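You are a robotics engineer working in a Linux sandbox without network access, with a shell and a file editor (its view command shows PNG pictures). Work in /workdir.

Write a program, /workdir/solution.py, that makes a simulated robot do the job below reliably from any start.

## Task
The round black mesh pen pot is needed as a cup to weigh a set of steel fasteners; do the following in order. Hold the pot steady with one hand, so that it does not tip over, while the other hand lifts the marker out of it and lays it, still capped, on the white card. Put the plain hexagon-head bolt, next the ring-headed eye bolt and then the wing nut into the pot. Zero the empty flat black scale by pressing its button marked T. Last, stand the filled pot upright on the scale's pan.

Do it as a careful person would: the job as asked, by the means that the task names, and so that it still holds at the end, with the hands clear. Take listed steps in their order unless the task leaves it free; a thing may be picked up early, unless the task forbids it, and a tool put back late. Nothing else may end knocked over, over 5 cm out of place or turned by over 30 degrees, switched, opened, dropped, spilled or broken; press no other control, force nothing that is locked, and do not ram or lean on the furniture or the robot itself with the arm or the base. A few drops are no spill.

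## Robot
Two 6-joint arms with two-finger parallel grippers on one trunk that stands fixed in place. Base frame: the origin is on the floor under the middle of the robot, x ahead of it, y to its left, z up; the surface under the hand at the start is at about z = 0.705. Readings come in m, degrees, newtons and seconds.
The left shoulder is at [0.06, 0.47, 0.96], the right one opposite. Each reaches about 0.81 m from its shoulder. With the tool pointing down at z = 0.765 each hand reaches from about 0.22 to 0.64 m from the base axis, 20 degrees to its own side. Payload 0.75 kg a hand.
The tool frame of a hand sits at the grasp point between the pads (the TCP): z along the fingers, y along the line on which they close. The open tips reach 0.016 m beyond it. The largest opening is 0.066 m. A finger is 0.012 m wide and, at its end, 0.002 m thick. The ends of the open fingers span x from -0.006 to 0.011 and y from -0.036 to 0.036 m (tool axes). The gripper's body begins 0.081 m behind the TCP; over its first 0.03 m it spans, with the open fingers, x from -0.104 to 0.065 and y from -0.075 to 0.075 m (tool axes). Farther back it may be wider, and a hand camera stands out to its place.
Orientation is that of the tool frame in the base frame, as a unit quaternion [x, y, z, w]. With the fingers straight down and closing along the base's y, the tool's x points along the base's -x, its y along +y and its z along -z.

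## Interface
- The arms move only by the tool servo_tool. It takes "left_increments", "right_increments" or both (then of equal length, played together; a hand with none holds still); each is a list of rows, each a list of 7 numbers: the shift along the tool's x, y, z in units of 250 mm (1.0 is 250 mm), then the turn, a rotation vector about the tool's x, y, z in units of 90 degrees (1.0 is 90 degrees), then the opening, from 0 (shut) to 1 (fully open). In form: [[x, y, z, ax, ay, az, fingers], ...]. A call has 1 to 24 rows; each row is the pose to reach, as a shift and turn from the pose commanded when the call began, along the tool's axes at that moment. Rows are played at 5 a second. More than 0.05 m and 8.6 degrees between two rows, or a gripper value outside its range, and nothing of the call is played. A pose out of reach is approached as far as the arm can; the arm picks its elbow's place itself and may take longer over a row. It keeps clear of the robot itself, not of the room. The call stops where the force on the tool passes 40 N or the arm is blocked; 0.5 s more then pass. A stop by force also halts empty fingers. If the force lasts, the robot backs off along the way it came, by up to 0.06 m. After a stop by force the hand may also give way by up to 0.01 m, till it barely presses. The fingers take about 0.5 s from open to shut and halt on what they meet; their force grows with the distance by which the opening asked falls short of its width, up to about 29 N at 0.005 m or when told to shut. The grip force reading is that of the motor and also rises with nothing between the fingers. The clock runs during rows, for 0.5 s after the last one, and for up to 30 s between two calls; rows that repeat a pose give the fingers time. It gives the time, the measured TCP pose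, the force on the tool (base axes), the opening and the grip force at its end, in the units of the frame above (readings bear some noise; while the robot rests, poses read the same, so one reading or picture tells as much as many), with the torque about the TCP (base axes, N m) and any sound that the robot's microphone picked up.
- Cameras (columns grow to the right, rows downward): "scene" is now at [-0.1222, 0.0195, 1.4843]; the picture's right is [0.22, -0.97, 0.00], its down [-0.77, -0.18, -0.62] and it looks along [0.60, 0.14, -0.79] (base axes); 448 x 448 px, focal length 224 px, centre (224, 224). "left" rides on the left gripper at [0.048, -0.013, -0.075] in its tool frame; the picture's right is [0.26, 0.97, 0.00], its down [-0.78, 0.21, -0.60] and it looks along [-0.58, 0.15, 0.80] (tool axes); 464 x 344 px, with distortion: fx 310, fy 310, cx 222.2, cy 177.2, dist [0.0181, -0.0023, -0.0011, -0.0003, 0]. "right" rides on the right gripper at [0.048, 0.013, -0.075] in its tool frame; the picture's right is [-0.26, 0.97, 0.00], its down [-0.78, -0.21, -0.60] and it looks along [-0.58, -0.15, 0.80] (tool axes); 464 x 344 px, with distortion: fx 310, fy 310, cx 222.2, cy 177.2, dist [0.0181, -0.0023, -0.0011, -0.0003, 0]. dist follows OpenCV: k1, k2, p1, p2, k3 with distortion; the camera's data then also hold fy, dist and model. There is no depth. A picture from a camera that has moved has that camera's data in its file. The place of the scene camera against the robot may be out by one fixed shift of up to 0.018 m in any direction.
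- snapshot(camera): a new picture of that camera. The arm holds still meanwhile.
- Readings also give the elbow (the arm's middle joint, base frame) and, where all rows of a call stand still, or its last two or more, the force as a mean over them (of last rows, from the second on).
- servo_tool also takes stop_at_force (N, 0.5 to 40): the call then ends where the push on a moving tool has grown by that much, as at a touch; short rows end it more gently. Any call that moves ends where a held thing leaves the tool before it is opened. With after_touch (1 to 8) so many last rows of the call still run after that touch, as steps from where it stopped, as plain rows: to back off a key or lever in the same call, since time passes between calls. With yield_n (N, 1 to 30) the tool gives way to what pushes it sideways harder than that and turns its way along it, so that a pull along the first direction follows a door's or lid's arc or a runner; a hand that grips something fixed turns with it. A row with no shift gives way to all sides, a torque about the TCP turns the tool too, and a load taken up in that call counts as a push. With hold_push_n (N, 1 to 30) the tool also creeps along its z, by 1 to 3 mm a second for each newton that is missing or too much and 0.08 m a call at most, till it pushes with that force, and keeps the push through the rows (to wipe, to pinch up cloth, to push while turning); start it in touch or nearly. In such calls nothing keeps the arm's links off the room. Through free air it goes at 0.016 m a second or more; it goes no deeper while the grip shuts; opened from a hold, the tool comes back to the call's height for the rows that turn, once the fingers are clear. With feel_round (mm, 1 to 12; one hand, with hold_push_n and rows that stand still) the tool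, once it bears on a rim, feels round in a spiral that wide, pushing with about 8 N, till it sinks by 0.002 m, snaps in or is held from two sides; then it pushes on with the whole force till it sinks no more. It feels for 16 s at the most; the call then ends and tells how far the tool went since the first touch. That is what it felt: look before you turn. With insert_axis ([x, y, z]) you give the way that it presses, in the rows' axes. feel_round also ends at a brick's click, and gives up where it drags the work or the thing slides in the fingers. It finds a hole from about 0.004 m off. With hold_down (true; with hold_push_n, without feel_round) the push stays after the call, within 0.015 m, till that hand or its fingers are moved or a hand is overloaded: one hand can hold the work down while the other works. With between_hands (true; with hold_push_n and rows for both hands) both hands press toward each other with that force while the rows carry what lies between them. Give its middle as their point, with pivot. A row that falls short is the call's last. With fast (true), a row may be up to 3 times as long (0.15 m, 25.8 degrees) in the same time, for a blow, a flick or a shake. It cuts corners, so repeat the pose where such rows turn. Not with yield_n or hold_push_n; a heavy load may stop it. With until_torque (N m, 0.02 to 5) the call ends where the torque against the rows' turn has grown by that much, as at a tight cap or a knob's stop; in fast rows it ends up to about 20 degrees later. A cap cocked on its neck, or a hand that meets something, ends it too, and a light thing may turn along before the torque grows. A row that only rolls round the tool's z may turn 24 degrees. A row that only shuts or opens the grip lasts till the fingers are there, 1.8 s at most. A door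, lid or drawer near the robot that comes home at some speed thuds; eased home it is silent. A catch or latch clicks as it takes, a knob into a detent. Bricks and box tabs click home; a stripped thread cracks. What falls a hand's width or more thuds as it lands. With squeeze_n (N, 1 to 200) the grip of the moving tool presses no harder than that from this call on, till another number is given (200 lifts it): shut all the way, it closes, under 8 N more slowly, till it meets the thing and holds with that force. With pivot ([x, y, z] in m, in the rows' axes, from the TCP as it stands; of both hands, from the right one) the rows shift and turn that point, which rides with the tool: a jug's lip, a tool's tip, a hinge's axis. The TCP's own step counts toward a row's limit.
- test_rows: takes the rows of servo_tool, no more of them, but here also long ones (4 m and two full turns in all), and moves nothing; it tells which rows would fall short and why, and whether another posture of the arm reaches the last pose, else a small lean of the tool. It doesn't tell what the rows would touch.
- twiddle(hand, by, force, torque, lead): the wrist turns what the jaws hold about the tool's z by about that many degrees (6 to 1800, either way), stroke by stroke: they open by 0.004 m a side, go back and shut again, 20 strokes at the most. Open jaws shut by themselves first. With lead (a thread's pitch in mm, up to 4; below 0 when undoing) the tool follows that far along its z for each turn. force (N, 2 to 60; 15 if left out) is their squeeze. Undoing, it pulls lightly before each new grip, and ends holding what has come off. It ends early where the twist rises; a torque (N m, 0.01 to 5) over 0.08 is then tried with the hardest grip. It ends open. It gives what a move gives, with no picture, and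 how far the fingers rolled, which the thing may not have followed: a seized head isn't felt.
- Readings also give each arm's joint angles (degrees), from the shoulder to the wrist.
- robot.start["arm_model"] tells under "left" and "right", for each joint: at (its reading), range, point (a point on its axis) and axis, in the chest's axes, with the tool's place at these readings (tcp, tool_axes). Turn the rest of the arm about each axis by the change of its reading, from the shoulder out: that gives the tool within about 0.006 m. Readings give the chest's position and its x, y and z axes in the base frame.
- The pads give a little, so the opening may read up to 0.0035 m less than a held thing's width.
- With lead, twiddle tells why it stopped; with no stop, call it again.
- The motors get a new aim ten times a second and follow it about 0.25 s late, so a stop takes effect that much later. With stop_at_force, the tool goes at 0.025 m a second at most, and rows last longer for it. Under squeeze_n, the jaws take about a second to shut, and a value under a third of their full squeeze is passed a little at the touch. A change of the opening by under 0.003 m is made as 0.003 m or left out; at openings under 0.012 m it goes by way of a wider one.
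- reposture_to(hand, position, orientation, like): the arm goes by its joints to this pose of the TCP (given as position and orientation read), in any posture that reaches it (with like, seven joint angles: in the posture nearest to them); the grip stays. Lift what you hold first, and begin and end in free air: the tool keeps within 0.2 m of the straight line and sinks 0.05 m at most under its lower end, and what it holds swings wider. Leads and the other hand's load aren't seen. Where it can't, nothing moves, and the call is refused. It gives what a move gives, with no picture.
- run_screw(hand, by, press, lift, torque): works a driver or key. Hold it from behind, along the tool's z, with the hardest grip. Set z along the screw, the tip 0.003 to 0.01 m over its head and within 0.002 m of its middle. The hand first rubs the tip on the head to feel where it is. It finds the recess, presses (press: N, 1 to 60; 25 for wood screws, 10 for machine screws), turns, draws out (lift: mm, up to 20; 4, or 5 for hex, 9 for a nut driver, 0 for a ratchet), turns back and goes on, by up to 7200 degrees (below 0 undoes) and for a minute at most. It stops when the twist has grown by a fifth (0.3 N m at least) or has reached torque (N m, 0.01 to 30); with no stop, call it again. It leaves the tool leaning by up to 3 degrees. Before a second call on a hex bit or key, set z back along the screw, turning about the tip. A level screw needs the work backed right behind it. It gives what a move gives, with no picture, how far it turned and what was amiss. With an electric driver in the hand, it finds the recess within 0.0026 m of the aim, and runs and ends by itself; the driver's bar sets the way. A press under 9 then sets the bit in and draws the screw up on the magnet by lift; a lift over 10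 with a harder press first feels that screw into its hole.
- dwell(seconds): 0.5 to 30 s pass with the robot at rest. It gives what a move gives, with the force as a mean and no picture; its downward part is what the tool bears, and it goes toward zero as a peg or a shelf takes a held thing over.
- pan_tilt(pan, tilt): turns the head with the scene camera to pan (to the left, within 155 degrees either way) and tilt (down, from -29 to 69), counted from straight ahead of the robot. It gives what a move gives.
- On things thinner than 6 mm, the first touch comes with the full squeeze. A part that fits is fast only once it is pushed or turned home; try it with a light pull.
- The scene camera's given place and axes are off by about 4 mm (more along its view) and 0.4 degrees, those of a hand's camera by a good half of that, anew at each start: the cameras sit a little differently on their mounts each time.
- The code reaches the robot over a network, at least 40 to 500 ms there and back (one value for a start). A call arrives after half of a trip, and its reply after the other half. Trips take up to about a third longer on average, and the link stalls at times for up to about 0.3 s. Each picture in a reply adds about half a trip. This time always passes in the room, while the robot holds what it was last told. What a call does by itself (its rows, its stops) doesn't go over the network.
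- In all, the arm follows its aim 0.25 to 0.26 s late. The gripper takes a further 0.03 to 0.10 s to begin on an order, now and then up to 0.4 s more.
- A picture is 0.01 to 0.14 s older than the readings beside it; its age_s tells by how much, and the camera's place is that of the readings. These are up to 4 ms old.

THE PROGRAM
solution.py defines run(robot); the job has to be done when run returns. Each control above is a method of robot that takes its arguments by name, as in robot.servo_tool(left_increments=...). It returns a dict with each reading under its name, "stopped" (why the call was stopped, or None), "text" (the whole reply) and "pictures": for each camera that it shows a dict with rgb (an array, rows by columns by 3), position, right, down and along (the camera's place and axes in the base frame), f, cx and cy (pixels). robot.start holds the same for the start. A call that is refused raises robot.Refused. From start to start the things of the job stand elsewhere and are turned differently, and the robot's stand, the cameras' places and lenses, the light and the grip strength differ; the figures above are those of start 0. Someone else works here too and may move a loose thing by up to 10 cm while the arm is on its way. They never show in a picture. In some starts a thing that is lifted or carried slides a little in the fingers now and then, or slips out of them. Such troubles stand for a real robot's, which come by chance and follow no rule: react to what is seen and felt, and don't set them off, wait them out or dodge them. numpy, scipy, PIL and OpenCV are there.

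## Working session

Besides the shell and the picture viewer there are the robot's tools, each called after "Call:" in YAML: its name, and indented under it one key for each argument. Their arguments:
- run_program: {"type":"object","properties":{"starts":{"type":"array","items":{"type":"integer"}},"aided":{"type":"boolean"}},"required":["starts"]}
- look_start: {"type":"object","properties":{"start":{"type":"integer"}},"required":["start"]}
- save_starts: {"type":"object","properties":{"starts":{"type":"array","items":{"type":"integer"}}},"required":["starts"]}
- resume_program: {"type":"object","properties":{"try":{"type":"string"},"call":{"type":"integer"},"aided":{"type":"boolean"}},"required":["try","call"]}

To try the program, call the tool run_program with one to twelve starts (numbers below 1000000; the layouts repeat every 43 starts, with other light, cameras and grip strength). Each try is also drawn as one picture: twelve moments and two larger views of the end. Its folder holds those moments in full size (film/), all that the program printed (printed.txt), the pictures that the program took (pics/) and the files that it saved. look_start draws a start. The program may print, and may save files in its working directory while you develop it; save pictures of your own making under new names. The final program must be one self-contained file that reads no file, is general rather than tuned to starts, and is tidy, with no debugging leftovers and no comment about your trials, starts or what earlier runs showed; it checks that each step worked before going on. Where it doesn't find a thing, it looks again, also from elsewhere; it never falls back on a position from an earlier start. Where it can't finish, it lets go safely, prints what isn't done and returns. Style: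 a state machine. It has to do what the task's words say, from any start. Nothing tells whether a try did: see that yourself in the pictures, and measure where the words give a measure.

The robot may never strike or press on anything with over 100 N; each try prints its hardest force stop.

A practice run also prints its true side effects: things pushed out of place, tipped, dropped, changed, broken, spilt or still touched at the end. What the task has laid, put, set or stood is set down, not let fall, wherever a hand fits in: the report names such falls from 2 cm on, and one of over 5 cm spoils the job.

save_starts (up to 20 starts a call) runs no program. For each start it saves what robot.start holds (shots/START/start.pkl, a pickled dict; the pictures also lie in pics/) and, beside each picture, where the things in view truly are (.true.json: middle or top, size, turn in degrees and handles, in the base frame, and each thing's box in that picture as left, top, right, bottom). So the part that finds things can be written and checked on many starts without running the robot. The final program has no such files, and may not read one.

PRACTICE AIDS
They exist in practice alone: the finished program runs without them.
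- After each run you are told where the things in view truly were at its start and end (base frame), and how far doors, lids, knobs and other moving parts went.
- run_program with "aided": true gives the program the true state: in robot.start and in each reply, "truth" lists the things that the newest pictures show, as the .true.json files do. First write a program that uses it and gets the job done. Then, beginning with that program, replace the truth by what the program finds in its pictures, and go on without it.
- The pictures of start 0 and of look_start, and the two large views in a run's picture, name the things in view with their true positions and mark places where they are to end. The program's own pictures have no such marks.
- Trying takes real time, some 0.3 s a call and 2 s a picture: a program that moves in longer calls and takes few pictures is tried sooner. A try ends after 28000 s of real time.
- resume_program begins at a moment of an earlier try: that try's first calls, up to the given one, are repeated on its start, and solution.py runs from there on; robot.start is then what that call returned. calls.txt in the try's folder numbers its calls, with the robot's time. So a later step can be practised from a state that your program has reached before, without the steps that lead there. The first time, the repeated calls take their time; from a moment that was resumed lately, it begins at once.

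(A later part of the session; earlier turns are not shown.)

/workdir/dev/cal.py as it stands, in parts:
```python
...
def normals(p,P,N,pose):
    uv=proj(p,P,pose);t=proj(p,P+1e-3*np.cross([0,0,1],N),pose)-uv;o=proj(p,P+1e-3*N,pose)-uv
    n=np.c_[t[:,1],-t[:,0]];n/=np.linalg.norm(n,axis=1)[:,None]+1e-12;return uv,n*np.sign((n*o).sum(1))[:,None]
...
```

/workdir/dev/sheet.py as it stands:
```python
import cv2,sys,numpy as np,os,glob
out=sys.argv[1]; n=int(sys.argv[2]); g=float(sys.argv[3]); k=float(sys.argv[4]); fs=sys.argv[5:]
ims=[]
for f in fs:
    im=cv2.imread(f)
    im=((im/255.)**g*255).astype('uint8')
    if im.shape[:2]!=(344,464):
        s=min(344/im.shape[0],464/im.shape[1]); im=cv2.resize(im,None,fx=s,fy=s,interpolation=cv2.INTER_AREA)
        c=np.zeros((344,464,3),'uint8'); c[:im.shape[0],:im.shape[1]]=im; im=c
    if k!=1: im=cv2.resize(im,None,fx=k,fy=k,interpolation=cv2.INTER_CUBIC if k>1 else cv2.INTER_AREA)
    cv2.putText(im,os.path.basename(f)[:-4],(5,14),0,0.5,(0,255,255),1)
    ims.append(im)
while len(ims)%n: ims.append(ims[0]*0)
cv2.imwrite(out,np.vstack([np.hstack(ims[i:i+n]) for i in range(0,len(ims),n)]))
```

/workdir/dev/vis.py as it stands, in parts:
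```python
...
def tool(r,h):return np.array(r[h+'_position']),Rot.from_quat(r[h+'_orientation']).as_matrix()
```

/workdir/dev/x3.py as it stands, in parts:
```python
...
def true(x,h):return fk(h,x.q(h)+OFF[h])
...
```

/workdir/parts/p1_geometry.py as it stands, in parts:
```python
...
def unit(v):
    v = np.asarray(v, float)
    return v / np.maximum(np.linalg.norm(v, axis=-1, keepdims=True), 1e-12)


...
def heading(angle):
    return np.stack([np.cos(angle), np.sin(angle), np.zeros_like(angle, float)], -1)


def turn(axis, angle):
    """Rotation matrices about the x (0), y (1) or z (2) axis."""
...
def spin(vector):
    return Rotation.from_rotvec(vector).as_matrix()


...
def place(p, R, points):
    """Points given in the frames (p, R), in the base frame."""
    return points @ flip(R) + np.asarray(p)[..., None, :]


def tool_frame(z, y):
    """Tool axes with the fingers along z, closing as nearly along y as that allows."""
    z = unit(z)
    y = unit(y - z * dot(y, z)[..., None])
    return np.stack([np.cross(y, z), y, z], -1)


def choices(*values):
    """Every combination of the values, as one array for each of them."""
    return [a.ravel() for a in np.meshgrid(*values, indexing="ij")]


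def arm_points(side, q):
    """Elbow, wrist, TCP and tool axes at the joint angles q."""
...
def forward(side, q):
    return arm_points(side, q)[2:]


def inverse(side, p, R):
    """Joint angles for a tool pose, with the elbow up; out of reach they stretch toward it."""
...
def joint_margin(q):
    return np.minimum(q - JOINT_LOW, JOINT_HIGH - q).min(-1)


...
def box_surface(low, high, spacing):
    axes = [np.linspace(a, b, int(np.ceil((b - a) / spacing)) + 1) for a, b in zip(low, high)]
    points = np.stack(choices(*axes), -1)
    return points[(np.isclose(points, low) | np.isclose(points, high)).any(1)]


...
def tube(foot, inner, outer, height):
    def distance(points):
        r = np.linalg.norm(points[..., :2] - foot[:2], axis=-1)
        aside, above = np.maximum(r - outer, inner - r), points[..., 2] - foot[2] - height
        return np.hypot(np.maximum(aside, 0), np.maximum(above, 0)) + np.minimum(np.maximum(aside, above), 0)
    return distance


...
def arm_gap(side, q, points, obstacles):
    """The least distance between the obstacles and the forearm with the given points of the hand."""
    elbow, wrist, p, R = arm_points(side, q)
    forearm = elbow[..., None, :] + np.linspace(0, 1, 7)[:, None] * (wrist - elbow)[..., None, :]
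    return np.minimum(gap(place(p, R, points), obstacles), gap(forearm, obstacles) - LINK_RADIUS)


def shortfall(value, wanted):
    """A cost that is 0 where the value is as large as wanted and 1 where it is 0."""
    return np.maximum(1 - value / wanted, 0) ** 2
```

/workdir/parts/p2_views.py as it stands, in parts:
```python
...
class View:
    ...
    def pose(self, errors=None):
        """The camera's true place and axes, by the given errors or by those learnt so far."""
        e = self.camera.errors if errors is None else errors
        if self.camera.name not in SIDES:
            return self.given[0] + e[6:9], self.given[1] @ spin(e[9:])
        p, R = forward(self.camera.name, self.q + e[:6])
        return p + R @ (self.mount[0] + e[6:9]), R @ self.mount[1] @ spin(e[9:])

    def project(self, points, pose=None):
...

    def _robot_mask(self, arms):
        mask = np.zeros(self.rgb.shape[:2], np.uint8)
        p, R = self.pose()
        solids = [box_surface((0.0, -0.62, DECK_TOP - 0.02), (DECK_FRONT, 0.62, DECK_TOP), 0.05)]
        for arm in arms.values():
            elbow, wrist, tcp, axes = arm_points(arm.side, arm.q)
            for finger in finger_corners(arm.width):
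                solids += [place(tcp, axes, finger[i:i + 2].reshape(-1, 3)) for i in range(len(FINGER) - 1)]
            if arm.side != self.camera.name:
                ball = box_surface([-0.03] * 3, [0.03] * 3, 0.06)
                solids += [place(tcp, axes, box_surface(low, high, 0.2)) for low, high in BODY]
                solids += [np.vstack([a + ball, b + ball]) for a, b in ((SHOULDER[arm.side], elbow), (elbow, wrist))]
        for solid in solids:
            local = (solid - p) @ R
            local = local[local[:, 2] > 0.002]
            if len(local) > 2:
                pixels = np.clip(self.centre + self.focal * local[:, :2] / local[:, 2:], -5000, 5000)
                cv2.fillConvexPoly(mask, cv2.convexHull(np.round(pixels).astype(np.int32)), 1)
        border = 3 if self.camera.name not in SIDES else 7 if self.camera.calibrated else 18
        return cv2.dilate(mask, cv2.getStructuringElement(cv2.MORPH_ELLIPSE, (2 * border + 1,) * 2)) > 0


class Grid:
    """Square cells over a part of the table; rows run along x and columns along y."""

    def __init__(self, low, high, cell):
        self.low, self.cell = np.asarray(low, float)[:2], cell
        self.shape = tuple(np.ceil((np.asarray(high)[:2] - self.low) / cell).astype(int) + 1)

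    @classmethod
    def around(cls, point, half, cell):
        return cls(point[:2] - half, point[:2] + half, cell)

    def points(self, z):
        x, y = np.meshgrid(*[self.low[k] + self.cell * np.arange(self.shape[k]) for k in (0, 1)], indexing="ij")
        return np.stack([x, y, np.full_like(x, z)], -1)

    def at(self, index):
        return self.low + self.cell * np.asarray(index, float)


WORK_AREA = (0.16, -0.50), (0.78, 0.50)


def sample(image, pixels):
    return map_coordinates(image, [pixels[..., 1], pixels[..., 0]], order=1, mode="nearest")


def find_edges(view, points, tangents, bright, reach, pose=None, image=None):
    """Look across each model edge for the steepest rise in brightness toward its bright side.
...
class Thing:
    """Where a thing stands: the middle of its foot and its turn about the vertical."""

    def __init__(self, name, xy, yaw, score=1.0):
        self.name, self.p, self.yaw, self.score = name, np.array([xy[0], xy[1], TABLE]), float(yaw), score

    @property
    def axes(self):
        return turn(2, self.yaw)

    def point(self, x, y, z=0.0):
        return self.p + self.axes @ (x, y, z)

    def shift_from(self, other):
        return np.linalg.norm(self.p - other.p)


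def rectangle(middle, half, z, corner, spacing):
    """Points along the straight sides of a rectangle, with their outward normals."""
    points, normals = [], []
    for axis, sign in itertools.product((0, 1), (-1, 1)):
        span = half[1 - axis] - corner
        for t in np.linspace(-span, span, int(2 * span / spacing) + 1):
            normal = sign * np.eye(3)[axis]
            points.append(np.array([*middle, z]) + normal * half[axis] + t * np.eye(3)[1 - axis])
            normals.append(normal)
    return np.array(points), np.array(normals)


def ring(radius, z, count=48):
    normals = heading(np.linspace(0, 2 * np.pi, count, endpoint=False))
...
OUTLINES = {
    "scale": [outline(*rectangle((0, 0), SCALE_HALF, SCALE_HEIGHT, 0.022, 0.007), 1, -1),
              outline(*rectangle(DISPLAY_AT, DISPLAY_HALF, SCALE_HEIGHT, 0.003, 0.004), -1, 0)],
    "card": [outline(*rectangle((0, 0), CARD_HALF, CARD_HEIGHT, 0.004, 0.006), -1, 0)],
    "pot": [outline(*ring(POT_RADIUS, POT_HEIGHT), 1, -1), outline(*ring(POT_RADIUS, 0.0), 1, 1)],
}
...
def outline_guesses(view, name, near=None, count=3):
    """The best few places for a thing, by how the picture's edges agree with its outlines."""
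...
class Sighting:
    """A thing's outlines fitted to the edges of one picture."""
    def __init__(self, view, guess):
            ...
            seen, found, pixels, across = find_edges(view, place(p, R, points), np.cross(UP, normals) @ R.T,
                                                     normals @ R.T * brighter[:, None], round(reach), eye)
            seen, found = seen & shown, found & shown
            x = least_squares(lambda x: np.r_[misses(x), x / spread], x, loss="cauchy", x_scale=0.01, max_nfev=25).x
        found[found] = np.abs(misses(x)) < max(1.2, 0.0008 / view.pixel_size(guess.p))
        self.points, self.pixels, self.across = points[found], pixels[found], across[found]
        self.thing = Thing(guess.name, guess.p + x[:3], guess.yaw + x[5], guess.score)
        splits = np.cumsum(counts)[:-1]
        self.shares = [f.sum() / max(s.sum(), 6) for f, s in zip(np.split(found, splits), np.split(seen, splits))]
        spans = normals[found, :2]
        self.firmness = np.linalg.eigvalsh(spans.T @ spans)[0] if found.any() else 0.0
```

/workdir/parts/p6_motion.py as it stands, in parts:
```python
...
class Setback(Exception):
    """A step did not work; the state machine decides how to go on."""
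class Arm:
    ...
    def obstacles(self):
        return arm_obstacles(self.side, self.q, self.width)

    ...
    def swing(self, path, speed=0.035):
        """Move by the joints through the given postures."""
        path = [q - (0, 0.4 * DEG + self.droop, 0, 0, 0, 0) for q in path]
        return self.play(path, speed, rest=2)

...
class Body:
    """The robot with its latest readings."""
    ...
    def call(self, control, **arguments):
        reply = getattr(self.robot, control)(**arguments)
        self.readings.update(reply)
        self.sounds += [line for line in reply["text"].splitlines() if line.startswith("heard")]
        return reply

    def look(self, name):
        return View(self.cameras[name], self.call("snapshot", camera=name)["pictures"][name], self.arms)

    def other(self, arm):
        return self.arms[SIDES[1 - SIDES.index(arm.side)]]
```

```bash
cd /workdir; python3 - <<'E'
p='parts/p2_views.py';s=open(p).read()
old=s[s.index("    def _robot_mask(self, arms):"):s.index("class Grid:")]
new='''    def cover(self, solids, border):
        """The pixels that convex solids cover, with a border of so many pixels."""
        mask = np.zeros(self.rgb.shape[:2], np.uint8)
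        p, R = self.pose()
        for solid in solids:
            local = (solid - p) @ R
            local = local[local[:, 2] > 0.002]
            if len(local) > 2:
                pixels = np.clip(self.centre + self.focal * local[:, :2] / local[:, 2:], -5000, 5000)
                cv2.fillConvexPoly(mask, cv2.convexHull(np.round(pixels).astype(np.int32)), 1)
        return cv2.dilate(mask, disc(border)) > 0

    def _robot_mask(self, arms):
        solids = [box_surface((0.0, -0.62, DECK_TOP - 0.02), (DECK_FRONT, 0.62, DECK_TOP), 0.05)]
        for arm in arms.values():
            elbow, wrist, p, R = arm_points(arm.side, arm.q)
            solids += finger_solids(p, R, arm.width)
            if arm.side != self.camera.name:
                ball = box_surface([-0.03] * 3, [0.03] * 3, 0.06)
                solids += [place(p, R, box_surface(low, high, 0.2)) for low, high in BODY]
                solids += [np.vstack([a + ball, b + ball]) for a, b in ((SHOULDER[arm.side], elbow), (elbow, wrist))]
        return self.cover(solids, 3 if self.camera.name not in SIDES else 7 if self.camera.calibrated else 18)


def finger_solids(p, R, opening):
    return [place(p, R, finger[i:i + 2].reshape(-1, 3))
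            for finger in finger_corners(opening) for i in range(len(FINGER) - 1)]


def disc(radius):
    return cv2.getStructuringElement(cv2.MORPH_ELLIPSE, (2 * int(radius) + 1,) * 2)


'''
s=s.replace(old,new)
s=s.replace('''        self.shares = [f.sum() / max(s.sum(), 6) for f, s in zip(np.split(found, splits), np.split(seen, splits))]
''','''        self.counts = [int(f.sum()) for f in np.split(found, splits)]
        self.shares = [count / max(s.sum(), 6) for count, s in zip(self.counts, np.split(seen, splits))]
''')
s+='''
    @property
    def convincing(self):
        """Whether enough of the outline was found to tell the thing's place."""
        share, count, firmness = CONVINCING[self.thing.name]
        return self.shares[0] >= share and sum(self.counts) >= count and self.firmness >= firmness

    @property
    def shows_display(self):
        return self.thing.name == "scale" and self.shares[1] >= 0.75 and self.counts[1] >= 15


CONVINCING = {"scale": (0.7, 35, 8), "card": (0.85, 30, 6), "pot": (0.75, 18, 4)}


def sight(view, name, expected=None, reach=0.15):
    """The best sighting of a thing in a picture, within reach of where it is expected, or None."""
    guesses = [expected] if expected else []
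    for guess in outline_guesses(view, name, expected and expected.p):
        if not expected or guess.shift_from(expected) < reach:
            guesses += [guess] + [Thing(name, guess.p, guess.yaw + np.pi)] * (name == "scale")
    sightings = [s for s in (Sighting(view, guess) for guess in guesses) if s.convincing]
    return max(sightings, key=lambda s: np.dot(s.counts, s.shares), default=None)
'''
open(p,'w').write(s)
E
cat > parts/p3_calibration.py <<'E'

# ---------------------------------------------------------------------------------------------
# Calibration
# ---------------------------------------------------------------------------------------------

class FingerMarks:
    """Where a hand's camera sees the edges of its own open fingers; this ties it to the tool."""

    def __init__(self, views):
        self.view = views[0]
        lightest = cv2.GaussianBlur(np.percentile([view.shade for view in views], 80, axis=0), (0, 0), 0.8)
        slope = [cv2.Sobel(lightest, -1, *order) / 8 for order in ((1, 0), (0, 1))]
        edges = np.repeat(np.vstack([FINGER_EDGES, FINGER_EDGES * (1, -1, 1)]), 8, axis=0)
        tangents = edges[:, 1] - edges[:, 0]
        points = edges[:, 0] + np.resize(np.linspace(0, 1, 8), len(edges))[:, None] * tangents
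        errors = np.zeros(12)
        for reach in (22, 10, 4):
            _, found, pixels, across = find_edges(self.view, points, unit(tangents), unit(edges[:, 2]), reach,
                                                  self.mount(errors), slope)
            self.points, self.pixels, self.across = points[found], pixels[found], across[found]
            errors[6:9] = least_squares(lambda x: np.r_[self.misses(np.r_[np.zeros(6), x, np.zeros(3)]), x / 0.005],
                                        errors[6:9], loss="cauchy", f_scale=reach / 4, x_scale=0.001).x

    def mount(self, errors):
        return self.view.mount[0] + errors[6:9], self.view.mount[1] @ spin(errors[9:])

    def misses(self, errors):
        return dot(self.view.project(self.points, self.mount(errors)) - self.pixels, self.across)


def calibrate(cameras, sightings, finger_marks):
    """Find the errors of arms and cameras, and the things' places, that best explain all sightings.

    Sets the cameras' errors. Gives the things and the sightings that agree with them.
    """
    firsts = {}
    for sighting in sorted(sightings, key=lambda s: not s.shows_display):
        firsts.setdefault(sighting.thing.name, sighting.thing)
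    spread = np.r_[np.concatenate([camera.spread for camera in cameras.values()]), [0.1, 0.1, 1.0] * len(firsts)]

    def unpack(x):
        errors, moves = np.split(x * spread, [12 * len(cameras)])
        return (dict(zip(cameras, errors.reshape(-1, 12))),
                {name: Thing(name, first.p[:2] + move[:2], first.yaw + move[2])
                 for (name, first), move in zip(firsts.items(), moves.reshape(-1, 3))})

    def misses(sighting, errors, things):
        thing, view = things[sighting.thing.name], sighting.view
        yaw = thing.yaw + np.pi * round((sighting.thing.yaw - firsts[thing.name].yaw) / np.pi)
        points = place(thing.p, turn(2, sighting.thing.yaw if thing.name == "pot" else yaw), sighting.points)
        return dot(view.project(points, view.pose(errors[view.camera.name])) - sighting.pixels, sighting.across)

    def residuals(x):
        errors, things = unpack(x)
        groups = [misses(s, errors, things) for s in sightings]
        groups += [2 * marks.misses(errors[side]) for side, marks in finger_marks.items()]
        return np.concatenate([group / (0.7 * np.sqrt(max(len(group), 6) / 6)) for group in groups] + [x])

    x = np.zeros(len(spread))
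    for softness in (4.0, 1.0, 0.5):
        x = least_squares(residuals, x, loss="cauchy", f_scale=softness, max_nfev=12, ftol=1e-4).x
        limit = 10 * softness
        sightings = [s for s in sightings if np.sqrt(np.mean(misses(s, *unpack(x)) ** 2)) < limit]
    errors, things = unpack(x)
    for name, camera in cameras.items():
        camera.errors = errors[name]
    return {s.thing.name: things[s.thing.name] for s in sightings}, sightings
E
cat > parts/p5_plans.py <<'E'

# ---------------------------------------------------------------------------------------------
# Planning: each plan is the cheapest of many candidate postures that are in reach and clear
# ---------------------------------------------------------------------------------------------

OPEN_SIGHT = unit([-0.42, 0, 0.91])    # where a camera sees best, in tool axes, with the fingers open
FULL_SIGHT = unit([-0.26, 0, 0.97])    # and with something between them
JOINT_WEIGHT = np.array([2, 2, 2, 0.7, 1, 0.5])
SAFE_LEVEL = TABLE + 0.17              # above everything that stands in the work area


def travel(a, b):
    return np.linalg.norm((a - b) * JOINT_WEIGHT, axis=-1)


def look_postures(side, target, distances, leans, sight=OPEN_SIGHT):
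    """Postures in which a hand's camera sees the target; also the directions from it to the camera."""
    distance, lean, azimuth, roll = choices(distances, np.multiply(leans, DEG), np.arange(0, 360, 30) * DEG,
                                            np.arange(0, 360, 20) * DEG)
    back = np.cos(lean)[:, None] * UP + np.sin(lean)[:, None] * heading(azimuth)
    R = tool_frame(-back, heading(roll)) @ tool_frame(sight, np.eye(3)[1]).T
    q = inverse(side, target + distance[:, None] * back - R @ CAMERA_AT[side], R)
    usable = (joint_margin(q) > 3 * DEG) & ((lean > 0) | (azimuth == 0))
    return q[usable], back[usable]


def plan_route(arm, goal, obstacles, clutter, wanted=0.035):
    """Postures through which the arm gets to the goal: straight, or raised or drawn in on the way."""
    start, points = arm.q, arm.points()
    end_gaps = arm_gap(arm.side, np.array([start, goal]), points, obstacles)
    raised = [np.array([0, -up, bend, 0, 0, 0]) * DEG for up, bend in ((0, 0), (7, 0), (16, 0), (28, 0), (35, 25))]
    best, best_cost = None, np.inf
    for first, last in sorted(itertools.product(raised, raised), key=lambda pair: np.abs(pair).sum()):
        path = np.array([start, *np.clip([start + first, goal + last], JOINT_LOW, JOINT_HIGH), goal])
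        length = travel(path[1:], path[:-1])
        if length.sum() >= best_cost:
            continue
        fine = np.vstack([np.linspace(a, b, 2 + int(n / 0.06)) for a, b, n in zip(path, path[1:], length)])
        p, R = forward(arm.side, fine)
        needed = np.minimum(wanted, np.min(end_gaps + 0.3 * np.linalg.norm(p[:, None] - p[[0, -1]], axis=-1), 1))
        lack = np.max(needed - arm_gap(arm.side, fine, points, obstacles))
        cost = length.sum() + 300 * max(lack - 0.003, 0) + 2 * shortfall(clutter(place(p, R, points)).min(), 0.02)
        if lack < 0.02 and cost < best_cost:
            best, best_cost = path[1:], cost
    if best is None:
        raise Setback(f"no clear way for the {arm.side} arm")
    return best
E
cat > dev/build.py <<'E'
import glob,sys
s='\n'.join(open(f).read() for f in sorted(glob.glob('/workdir/parts/p*.py')))
for extra in sys.argv[1:]: s+='\n\n'+open(f'/workdir/dev/{extra}.py').read()
open('/workdir/solution.py','w').write(s.rstrip('\n')+'\n')
compile(s,'solution','exec');print(len(s.splitlines()),'lines')
E
cat > dev/harness.py <<'E'
import pickle, sys, traceback, time
np.set_printoptions(precision=3,suppress=True,linewidth=200)
LOG=[];BODY_REF=[]
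class Tap:
    def __init__(s,r):s.r=r;s.start=r.start;s.Refused=r.Refused;s.truth={};LOG.append(('start',{},r.start,None));s.note(r.start)
    def note(s,r):
        for t in r.get('truth',[]):s.truth[t['name']]=t
    def __getattr__(s,n):
        f=getattr(s.r,n)
        def g(**k):
            r=f(**k);s.note(r);fr=sys._getframe(1);st=[]
            while fr:st.append(fr.f_code.co_name);fr=fr.f_back
            b=sys._getframe(1).f_locals.get('self')
            LOG.append((n,k,r,dict(stack=st[1:9],errors={c:(v.errors.copy(),v.calibrated) for c,v in b.cameras.items()} if isinstance(b,Body) else None)))
            return r
        return g
_run=run
def run(robot):
    global TAP
    TAP=Tap(robot);t0=time.process_time()
    try:_run(TAP)
    except Exception:print(traceback.format_exc()[-1500:])
    pickle.dump(LOG,open('log.pkl','wb'))
    print('calls',len(LOG),'pics',sum(l[0]=='snapshot' for l in LOG),'cpu',round(time.process_time()-t0),'stops',[(i,l[2]['stopped'][:40]) for i,l in enumerate(LOG) if l[2].get('stopped')])
E
cat > dev/y1.py <<'E'
def run(robot):
    body=Body(robot);none=lambda P:np.ones(P.shape[:-1])
    high=lambda P:P[...,2]-SAFE_LEVEL+0.03
    def go(arm,q,obs):
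        arm.swing(plan_route(arm,q,obs+[DECK]+body.other(arm).obstacles(),none))
    def park(arm):
        sg=np.sign(SHOULDER[arm.side][1])
        go(arm,inverse(arm.side,np.array([0.3,0.44*sg,1.05]),tool_frame([0.15,0,-1],np.array([0,1.,0]))),[high])
    for arm in body.arms.values():park(arm)
    body.call('pan_tilt',pan=0,tilt=50)
    sv=body.look('scene');sightings=[];things={}
    for name in OUTLINES:
        s=sight(sv,name)
        if s:sightings.append(s);things[name]=s.thing
    print('scene',[(s.thing.name,s.counts,np.round(s.shares,1).tolist()) for s in sightings])
    if 'scale' not in things:things['scale']=outline_guesses(sv,'scale')[0]
    if 'pot' not in things:things['pot']=outline_guesses(sv,'pot')[0]
    marks={}
    for arm in body.arms.values():
        used=[];views=[];o=[]
        for k in range(7):
            names=[n for n in('scale','pot','card') if n in things];t=things[names[k%len(names)]]
            q,_=look_postures(arm.side,t.p,[0.3,0.38],[0,20,35,45])
            q=q[(arm_gap(arm.side,q,arm.points(),[high,DECK]+body.other(arm).obstacles())>0.04)&(np.abs(q[:,3])<80*DEG)]
            if not len(q):o.append('none');continue
            novelty=np.min([travel(q,u) for u in used],0) if used else 0
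            q=q[np.argmax(novelty-0.2*travel(q,arm.q))];used.append(q)
            go(arm,q,[high]);v=body.look(arm.side);views.append(v);w=''
            for name in OUTLINES:
                s=sight(v,name,things.get(name),0.08)
                if s:sightings.append(s);things.setdefault(name,s.thing);w+=name[0]
            o.append(w)
        print(arm.side,o)
        marks[arm.side]=FingerMarks(views);park(arm)
    things,kept=calibrate(body.cameras,sightings,marks)
    for c in body.cameras.values():c.calibrated=True
    T=robot.truth;NM={'scale':'parts scale','card':'test card','pot':'pen pot'}
    print(len(kept),'of',len(sightings),{n:np.round((t.p[:2]-T[NM[n]]['centre'][:2])*1e3,1).tolist() for n,t in things.items()})
    for arm in body.arms.values():arm.command=arm.command
    for side in('left','right'):
        arm=body.arms[side]
        jobs=[]
        for name in('wing nut','bolt','eye bolt'):
            if side=='right' or name=='wing nut':
                if name in T:
                    c=np.array(T[name]['centre']);jobs+=[(c+[.05,.04,0],[0.36],[20,35]),(c,[0.2,0.24],[0,15,30,40])]
        rim=np.array(T['pen pot']['centre'])+[0,0,.049]
        jobs+=[(rim,[0.2],[0,15]),(rim,[0.2],[25]),(rim,[0.2],[35])]
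        pot=tube(rim*[1,1,0]+TABLE*UP,0,.05,.14);low=lambda P:P[...,2]-TABLE-0.05
        seen=[]
        for c,d,l in jobs:
            q,back=look_postures(side,c,d,l)
            k=arm_gap(side,q,arm.points(),[low,pot,DECK]+body.other(arm).obstacles())>0.035
            if not k.any():print('no look',side,c);continue
            q,back=q[k],back[k];cost=0.2*travel(q,arm.q)-3*back[:,2]
            if c is rim and seen:cost=cost+5*np.max(back@np.array(seen).T,1)
            i=np.argmin(cost)
            if c is rim:seen.append(back[i])
            go(arm,q[i],[low,pot]);body.look(side)
        sg=np.sign(SHOULDER[arm.side][1])
        go(arm,inverse(arm.side,np.array([0.3,0.44*sg,1.05]),tool_frame([0.15,0,-1],np.array([0,1.,0]))),[low,pot])
E
python3 dev/build.py y1 harness
```

```text
885 lines
```

Call:
run_program:
  starts: [0,12]
  aided: true

```text
start 0: the program ran to its end; ended at 145 s after 63 calls; force stops 0; side effects: none; picture: runs/008_start0/film.png
truly, at the start (base frame, m): pen pot middle [0.45, 0.05, 0.754], turned -90.0 degrees; marker middle [0.439, 0.05, 0.768], turned -180.0 degrees; test card middle [0.244, 0.064, 0.706], turned -74.0 degrees; bolt middle [0.324, -0.207, 0.714], turned 158.0 degrees; eye bolt middle [0.39, -0.109, 0.709], turned 131.0 degrees; wing nut middle [0.51, 0.132, 0.715], turned -87.0 degrees; parts scale tare button middle [0.334, 0.225, 0.724], slid to -0.0 (shut 0.0, open 0.002); parts scale pan top [0.438, 0.28, 0.723], turned -90.0 degrees; marker cap middle [0.419, 0.05, 0.816], turned -180.0 degrees; parts scale middle [0.42, 0.28, 0.714], turned -90.0 degrees; scanner power key middle [0.498, -0.211, 0.775], slid to -0.0 (shut 0.0, open 0.002); scanner scan key middle [0.538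, -0.211, 0.775], slid to -0.0 (shut 0.0, open 0.002)
truly, at the end (base frame, m): pen pot middle [0.45, 0.05, 0.754], turned -90.0 degrees; marker middle [0.439, 0.05, 0.768], turned -180.0 degrees; test card middle [0.244, 0.064, 0.706], turned -74.0 degrees; bolt middle [0.324, -0.207, 0.714], turned 158.0 degrees; eye bolt middle [0.39, -0.109, 0.709], turned 131.0 degrees; parts scale pan top [0.438, 0.28, 0.723], turned -90.0 degrees; parts scale middle [0.42, 0.28, 0.714], turned -90.0 degrees; scanner power key middle [0.498, -0.211, 0.775], slid to -0.0 (shut 0.0, open 0.002); lens shutter middle [0.607, -0.376, 0.742], slid to 0.0 (shut 0.0, open 0.034)
truly, parts that move: parts scale tare button slides from 0 (shut) to 2 (open) mm: -0 at the start, -0 to -0 on the way, -0 at the end; scanner power key slides from 0 (shut) to 2 (open) mm: -0 at the start, -0 to -0 on the way, -0 at the end; scanner scan key slides from 0 (shut) to 2 (open) mm: -0 at the start, -0 to -0 on the way, -0 at the end; laptop space key slides from 0 (shut) to 2 (open) mm: -0 at the start, -0 to -0 on the way, -0 at the end; laptop enter key slides from 0 (shut) to 2 (open) mm: -0 at the start, -0 to -0 on the way, -0 at the end; laptop lid turns from 0 (shut) to 110 (open) degrees: 110.2 at the start, 110.2 to 110.2 on the way, 110.2 at the end; laptop power key slides from 0 (shut) to 2 (open) mm: -0 at the start, -0 to -0 on the way, -0 at the end; lens shutter slides from 0 (shut) to 34 (open) mm: 0 at the start, 0 to 0 on the way, 0 at the end
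scene [('scale', [45, 40], [1.0, 1.0]), ('pot', [24, 22], [1.0, 1.0])]
left ['s', 'cp', '', 's', 'sp', 'c', 's']
right ['sp', 'sp', 'none', 's', 'p', 'none', 's']
15 of 17 {'scale': [5.1, -1.6], 'pot': [3.4, -2.2], 'card': [530.6, 269.3]}
no look right [0.51  0.132 0.715]
calls 64 pics 26 cpu 13 stops []

start 12: the program ran to its end; ended at 176 s after 70 calls; force stops 0; side effects: none; picture: runs/008_start12/film.png
truly, at the start (base frame, m): pen pot middle [0.45, -0.15, 0.754], turned -90.0 degrees; marker middle [0.439, -0.15, 0.768], turned -180.0 degrees; test card middle [0.245, 0.005, 0.706], turned 76.0 degrees; eye bolt middle [0.437, -0.262, 0.709], turned 30.0 degrees; wing nut middle [0.604, -0.107, 0.715], turned -21.0 degrees; parts scale tare button middle [0.334, 0.025, 0.724], slid to -0.0 (shut 0.0, open 0.002); parts scale pan top [0.438, 0.08, 0.723], turned -90.0 degrees; marker cap middle [0.419, -0.15, 0.816], turned -180.0 degrees; parts scale middle [0.42, 0.08, 0.714], turned -90.0 degrees; scanner power key middle [0.498, -0.411, 0.775], slid to -0.0 (shut 0.0, open 0.002); scanner scan key middle [0.538, -0.411, 0.775], slid to -0.0 (shut 0.0, open 0.002)
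truly, at the end (base frame, m): pen pot middle [0.45, -0.15, 0.754], turned -90.0 degrees; marker middle [0.439, -0.15, 0.768], turned -180.0 degrees; test card middle [0.245, 0.005, 0.706], turned 76.0 degrees; bolt middle [0.238, -0.26, 0.714], turned -167.0 degrees; eye bolt middle [0.437, -0.262, 0.709], turned 30.0 degrees; wing nut middle [0.604, -0.107, 0.715], turned -21.0 degrees; parts scale tare button middle [0.334, 0.025, 0.724], slid to -0.0 (shut 0.0, open 0.002); parts scale pan top [0.438, 0.08, 0.723], turned -90.0 degrees; scanner power key middle [0.498, -0.411, 0.775], slid to -0.0 (shut 0.0, open 0.002); scanner scan key middle [0.538, -0.411, 0.775], slid to -0.0 (shut 0.0, open 0.002); marker cap middle [0.419, -0.15, 0.816], turned -180.0 degrees; red scanner panel middle [0.62, -0.451, 0.755], turned -90.0 degrees
truly, parts that move: parts scale tare button slides from 0 (shut) to 2 (open) mm: -0 at the start, -0 to -0 on the way, -0 at the end; scanner power key slides from 0 (shut) to 2 (open) mm: -0 at the start, -0 to -0 on the way, -0 at the end; scanner scan key slides from 0 (shut) to 2 (open) mm: -0 at the start, -0 to -0 on the way, -0 at the end; laptop space key slides from 0 (shut) to 2 (open) mm: -0 at the start, -0 to -0 on the way, -0 at the end; laptop enter key slides from 0 (shut) to 2 (open) mm: -0 at the start, -0 to -0 on the way, -0 at the end; laptop lid turns from 0 (shut) to 110 (open) degrees: 110.2 at the start, 110.2 to 110.2 on the way, 110.2 at the end; battery latch turns from 0 (shut) to 90 (open) degrees: 0 at the start, 0 to 0 on the way, 0 at the end
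scene [('scale', [45, 40], [1.0, 1.0]), ('pot', [25, 23], [1.0, 1.0])]
left ['s', 'cp', '', 'sc', 'cp', 's', 'sp']
right ['s', 'sp', '', 'scp', 'cp', 'sc', 'sc']
24 of 24 {'scale': [0.8, 2.5], 'pot': [2.6, 2.2], 'card': [1.1, 1.4]}
calls 71 pics 29 cpu 14 stops []
```

```bash
cd /workdir; python3 dev/sheet.py dev/s.png 5 0.8 0.85 $(ls runs/008_start0/pics/*.png | tail -n +4 | head -25)
```

```text
(no output)
```

View /workdir/dev/s.png

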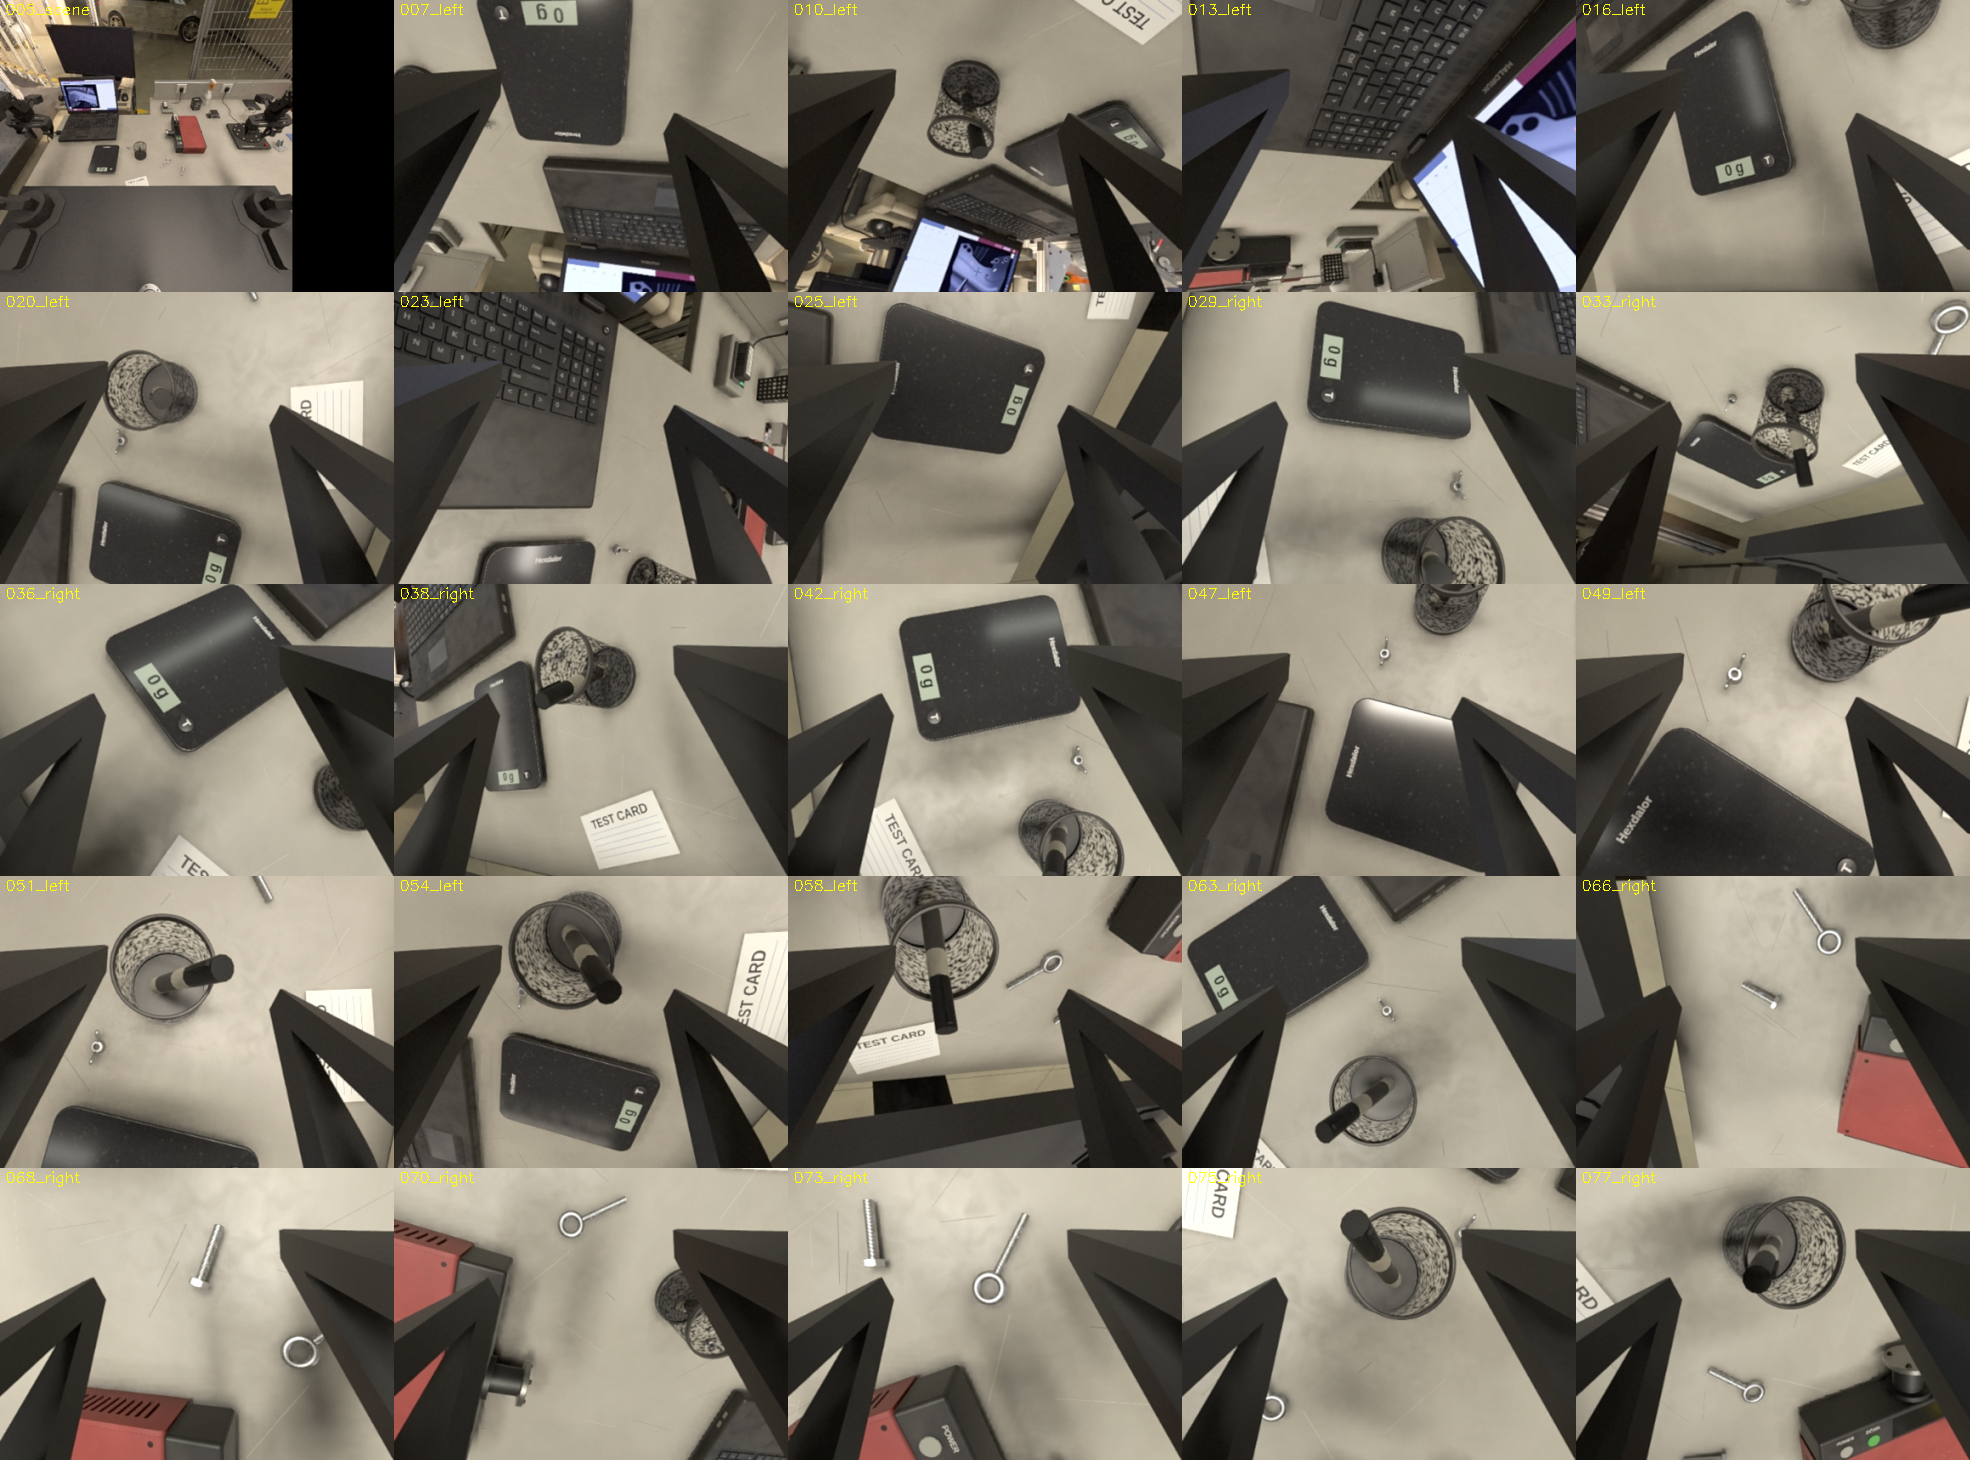

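```bash
cd /workdir; python3 - <<'E'
p='parts/p2_views.py';s=open(p).read()
s=s.replace('''        spans = normals[found, :2]
''','''        self.darker_side = np.median(sample(view.shade, self.pixels - 3 * self.across)) if found.any() else 0.0
        spans = normals[found, :2]
''')
s=s.replace('''        share, count, firmness = CONVINCING[self.thing.name]
        return self.shares[0] >= share and sum(self.counts) >= count and self.firmness >= firmness
''','''        return (in_work_area(self.thing.p) and np.all(np.greater_equal(
            (self.shares[0], sum(self.counts), self.firmness, self.darker_side), CONVINCING[self.thing.name])))
''')
s=s.replace('''CONVINCING = {"scale": (0.7, 35, 8), "card": (0.85, 30, 6), "pot": (0.75, 18, 4)}
''','''# The least share and number of outline points found, their spread of directions, and the shade beside them.
CONVINCING = {"scale": (0.7, 35, 8, 0), "card": (0.85, 30, 6, 0.72), "pot": (0.75, 18, 4, 0)}
''')
s=s.replace('''WORK_AREA = (0.16, -0.50), (0.78, 0.50)
''','''WORK_AREA = (0.16, -0.50), (0.78, 0.50)


def in_work_area(p):
    return ((p[..., :2] > WORK_AREA[0]) & (p[..., :2] < WORK_AREA[1])).all(-1)
''')
open(p,'w').write(s)
p='dev/y1.py';s=open(p).read()
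s=s.replace("&(np.abs(q[:,3])<80*DEG)]","&(np.abs(q[:,3])<80*DEG)&(forward(arm.side,q)[0][:,0]<0.6)]")
open(p,'w').write(s)
E
python3 dev/build.py y1 harness; python3 - <<'E'
import json,glob
for n in range(43):
    T={}
    for c in['scene','left','right']:
        for t in json.load(open(f'/workdir/shots/{n}/pics/000_{c}.true.json'))['things']:T.setdefault(t['name'],t)
    f=lambda k:'%5.2f %5.2f %4d'%(*T[k]['centre'][:2],T[k]['yaw']) if k in T else ' '*16
    print('%2d'%n,'|'.join(f(k) for k in('pen pot','test card','bolt','eye bolt','wing nut')))
E
```

```text
891 lines
 0  0.45  0.05  -90| 0.24  0.06  -74| 0.32 -0.21  158| 0.39 -0.11  131| 0.51  0.13  -87
 1  0.49  0.07  -45| 0.27 -0.02  102| 0.46 -0.20  160| 0.42 -0.11 -158| 0.59  0.14 -121
 2  0.50 -0.10  -90| 0.28 -0.15  128| 0.35 -0.32 -115| 0.54 -0.20  -21| 0.67 -0.15   83
 3  0.49  0.07  -45| 0.31 -0.09  -59| 0.40  0.01   76| 0.48 -0.04  -75| 0.58  0.17   39
 4  0.49  0.07  -45| 0.36  0.01  121| 0.50 -0.17  -59| 0.60 -0.10  -86| 0.63  0.20 -122
 5  0.45 -0.05  -90| 0.26  0.01  -90| 0.27 -0.29 -174| 0.43 -0.15   19| 0.62 -0.10  -55
 6  0.45 -0.05  -90| 0.24 -0.03  149| 0.28 -0.15  -51| 0.53 -0.17 -122| 0.52  0.02  148
 7  0.49  0.07  -45| 0.31 -0.07 -123| 0.45 -0.08   -6| 0.62 -0.19  -86| 0.54  0.21  -48
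 8  0.45  0.05  -90| 0.24  0.07  103| 0.34  0.07  -63| 0.37 -0.17  -70|                
 9  0.45 -0.05  -90| 0.27  0.01   85| 0.29 -0.12   72| 0.40 -0.20  -25| 0.54 -0.04  -93
10  0.49  0.07  -45| 0.34 -0.02 -133| 0.38 -0.14  137| 0.56 -0.16  -67| 0.67  0.16   78
11  0.49  0.07  -45| 0.38 -0.03   45| 0.58 -0.20   66| 0.54 -0.01   15| 0.60  0.25   39
12  0.45 -0.15  -90| 0.24  0.01   76|                | 0.44 -0.26   30| 0.60 -0.11  -21
13  0.49  0.07  -45| 0.40  0.02  140| 0.52 -0.24  -39| 0.60 -0.10  101| 0.56  0.23 -157
14  0.49  0.07  -45| 0.31 -0.04  153| 0.51 -0.01 -139| 0.59 -0.08  -13| 0.60  0.25  -95
15  0.50  0.05  -90| 0.29  0.05  -14| 0.29 -0.06  130| 0.57 -0.06 -129| 0.58  0.13   -8
16  0.45 -0.05  -90| 0.25 -0.03  -46| 0.30 -0.19  135| 0.40 -0.23   49|                
17  0.49  0.07  -45| 0.34 -0.06  -34| 0.42 -0.19  -31| 0.56 -0.16  -27| 0.60  0.34  -97
18  0.45 -0.05  -90| 0.29  0.00   -9| 0.29 -0.21 -162| 0.55 -0.15 -139| 0.56 -0.07   89
19  0.49  0.07  -45| 0.34 -0.08  -17| 0.48 -0.17  175| 0.54 -0.11 -101| 0.52  0.29  -93
20  0.49  0.07  -45| 0.30 -0.06   74| 0.48 -0.05  -13| 0.59 -0.14  -92| 0.54  0.21  168
21  0.50  0.10  -90| 0.27  0.17    2| 0.27  0.07  -66| 0.42 -0.12 -117| 0.58  0.14  127
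22  0.45  0.05  -90| 0.30  0.06  -39| 0.41 -0.05  -98| 0.34 -0.21  124|                
23  0.45 -0.05  -90| 0.29  0.01 -156| 0.30 -0.08  -16| 0.31 -0.28  -32| 0.58 -0.08 -124
24  0.50 -0.10  -90| 0.26  0.01 -114|                | 0.39 -0.37 -154| 0.66 -0.18  109
25  0.45  0.05  -90| 0.22  0.09  -66|                | 0.40 -0.06  128| 0.69  0.19  -41
26  0.49  0.07  -45| 0.31 -0.07 -102| 0.41 -0.14 -155| 0.55 -0.12   76| 0.51  0.23  112
27  0.50  0.10  -90| 0.38  0.12  -62|                | 0.54 -0.01   40| 0.59  0.09  139
28  0.49  0.07  -45| 0.26 -0.01  -35| 0.53 -0.14 -122| 0.55 -0.03  111| 0.58  0.11  159
29  0.50  0.05  -90| 0.30 -0.01  -35| 0.41 -0.20    1| 0.43 -0.12 -139| 0.67  0.16  167
30  0.45 -0.05  -90| 0.35 -0.01  -95|                | 0.38 -0.28  -59| 0.47  0.04  -32
31  0.50  0.10  -90| 0.33  0.18   12| 0.44  0.00  157| 0.37 -0.10  -35| 0.55  0.20 -167
32  0.49  0.07  -45| 0.32 -0.11  128| 0.55 -0.14  150| 0.46 -0.06   19| 0.48  0.25 -166
33  0.45  0.05  -90| 0.26  0.10 -123|                | 0.48 -0.05   62| 0.59  0.13  -79
34  0.40  0.00  -90| 0.25  0.02   74| 0.34 -0.14   49| 0.45 -0.12 -154| 0.62  0.09  165
35  0.49  0.07  -45| 0.25 -0.02   49| 0.43 -0.07 -174| 0.52 -0.13   27| 0.51  0.28 -169
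36  0.49  0.07  -45| 0.29 -0.06   40| 0.44 -0.19   89| 0.60 -0.14   91| 0.55  0.16 -177
37  0.40  0.05  -90| 0.28  0.06 -123|                | 0.34 -0.15  -72| 0.46  0.13   48
38  0.45  0.00  -90| 0.29  0.04  152| 0.35 -0.18   74| 0.44 -0.13  -18| 0.53  0.06  166
39  0.45  0.05  -90| 0.25  0.03  -91| 0.26 -0.16  -42| 0.41 -0.06 -123| 0.56  0.12  -68
40  0.49  0.07  -45| 0.38 -0.05  111| 0.54 -0.14   60| 0.59 -0.18 -167| 0.64  0.18  -68
41  0.45  0.05  -90| 0.32  0.08  173| 0.26 -0.03  -40| 0.38 -0.06  -60|                
42  0.49  0.07  -45| 0.41 -0.03   31| 0.61 -0.18  -58| 0.49 -0.15 -178| 0.62  0.21   32
```

```bash
cd /workdir; python3 - <<'E'
p='dev/y1.py';s=open(p).read()
s=s.replace("    print(len(kept),'of',len(sightings),{n:np.round((t.p[:2]-T[NM[n]]['centre'][:2])*1e3,1).tolist() for n,t in things.items()})","    print(len(kept),'of',len(sightings),{n:np.round((t.p[:2]-T[NM[n]]['centre'][:2])*1e3,1).tolist() for n,t in things.items() if NM[n] in T})")
open(p,'w').write(s)
E
python3 dev/build.py y1 harness
```

```text
891 lines
```

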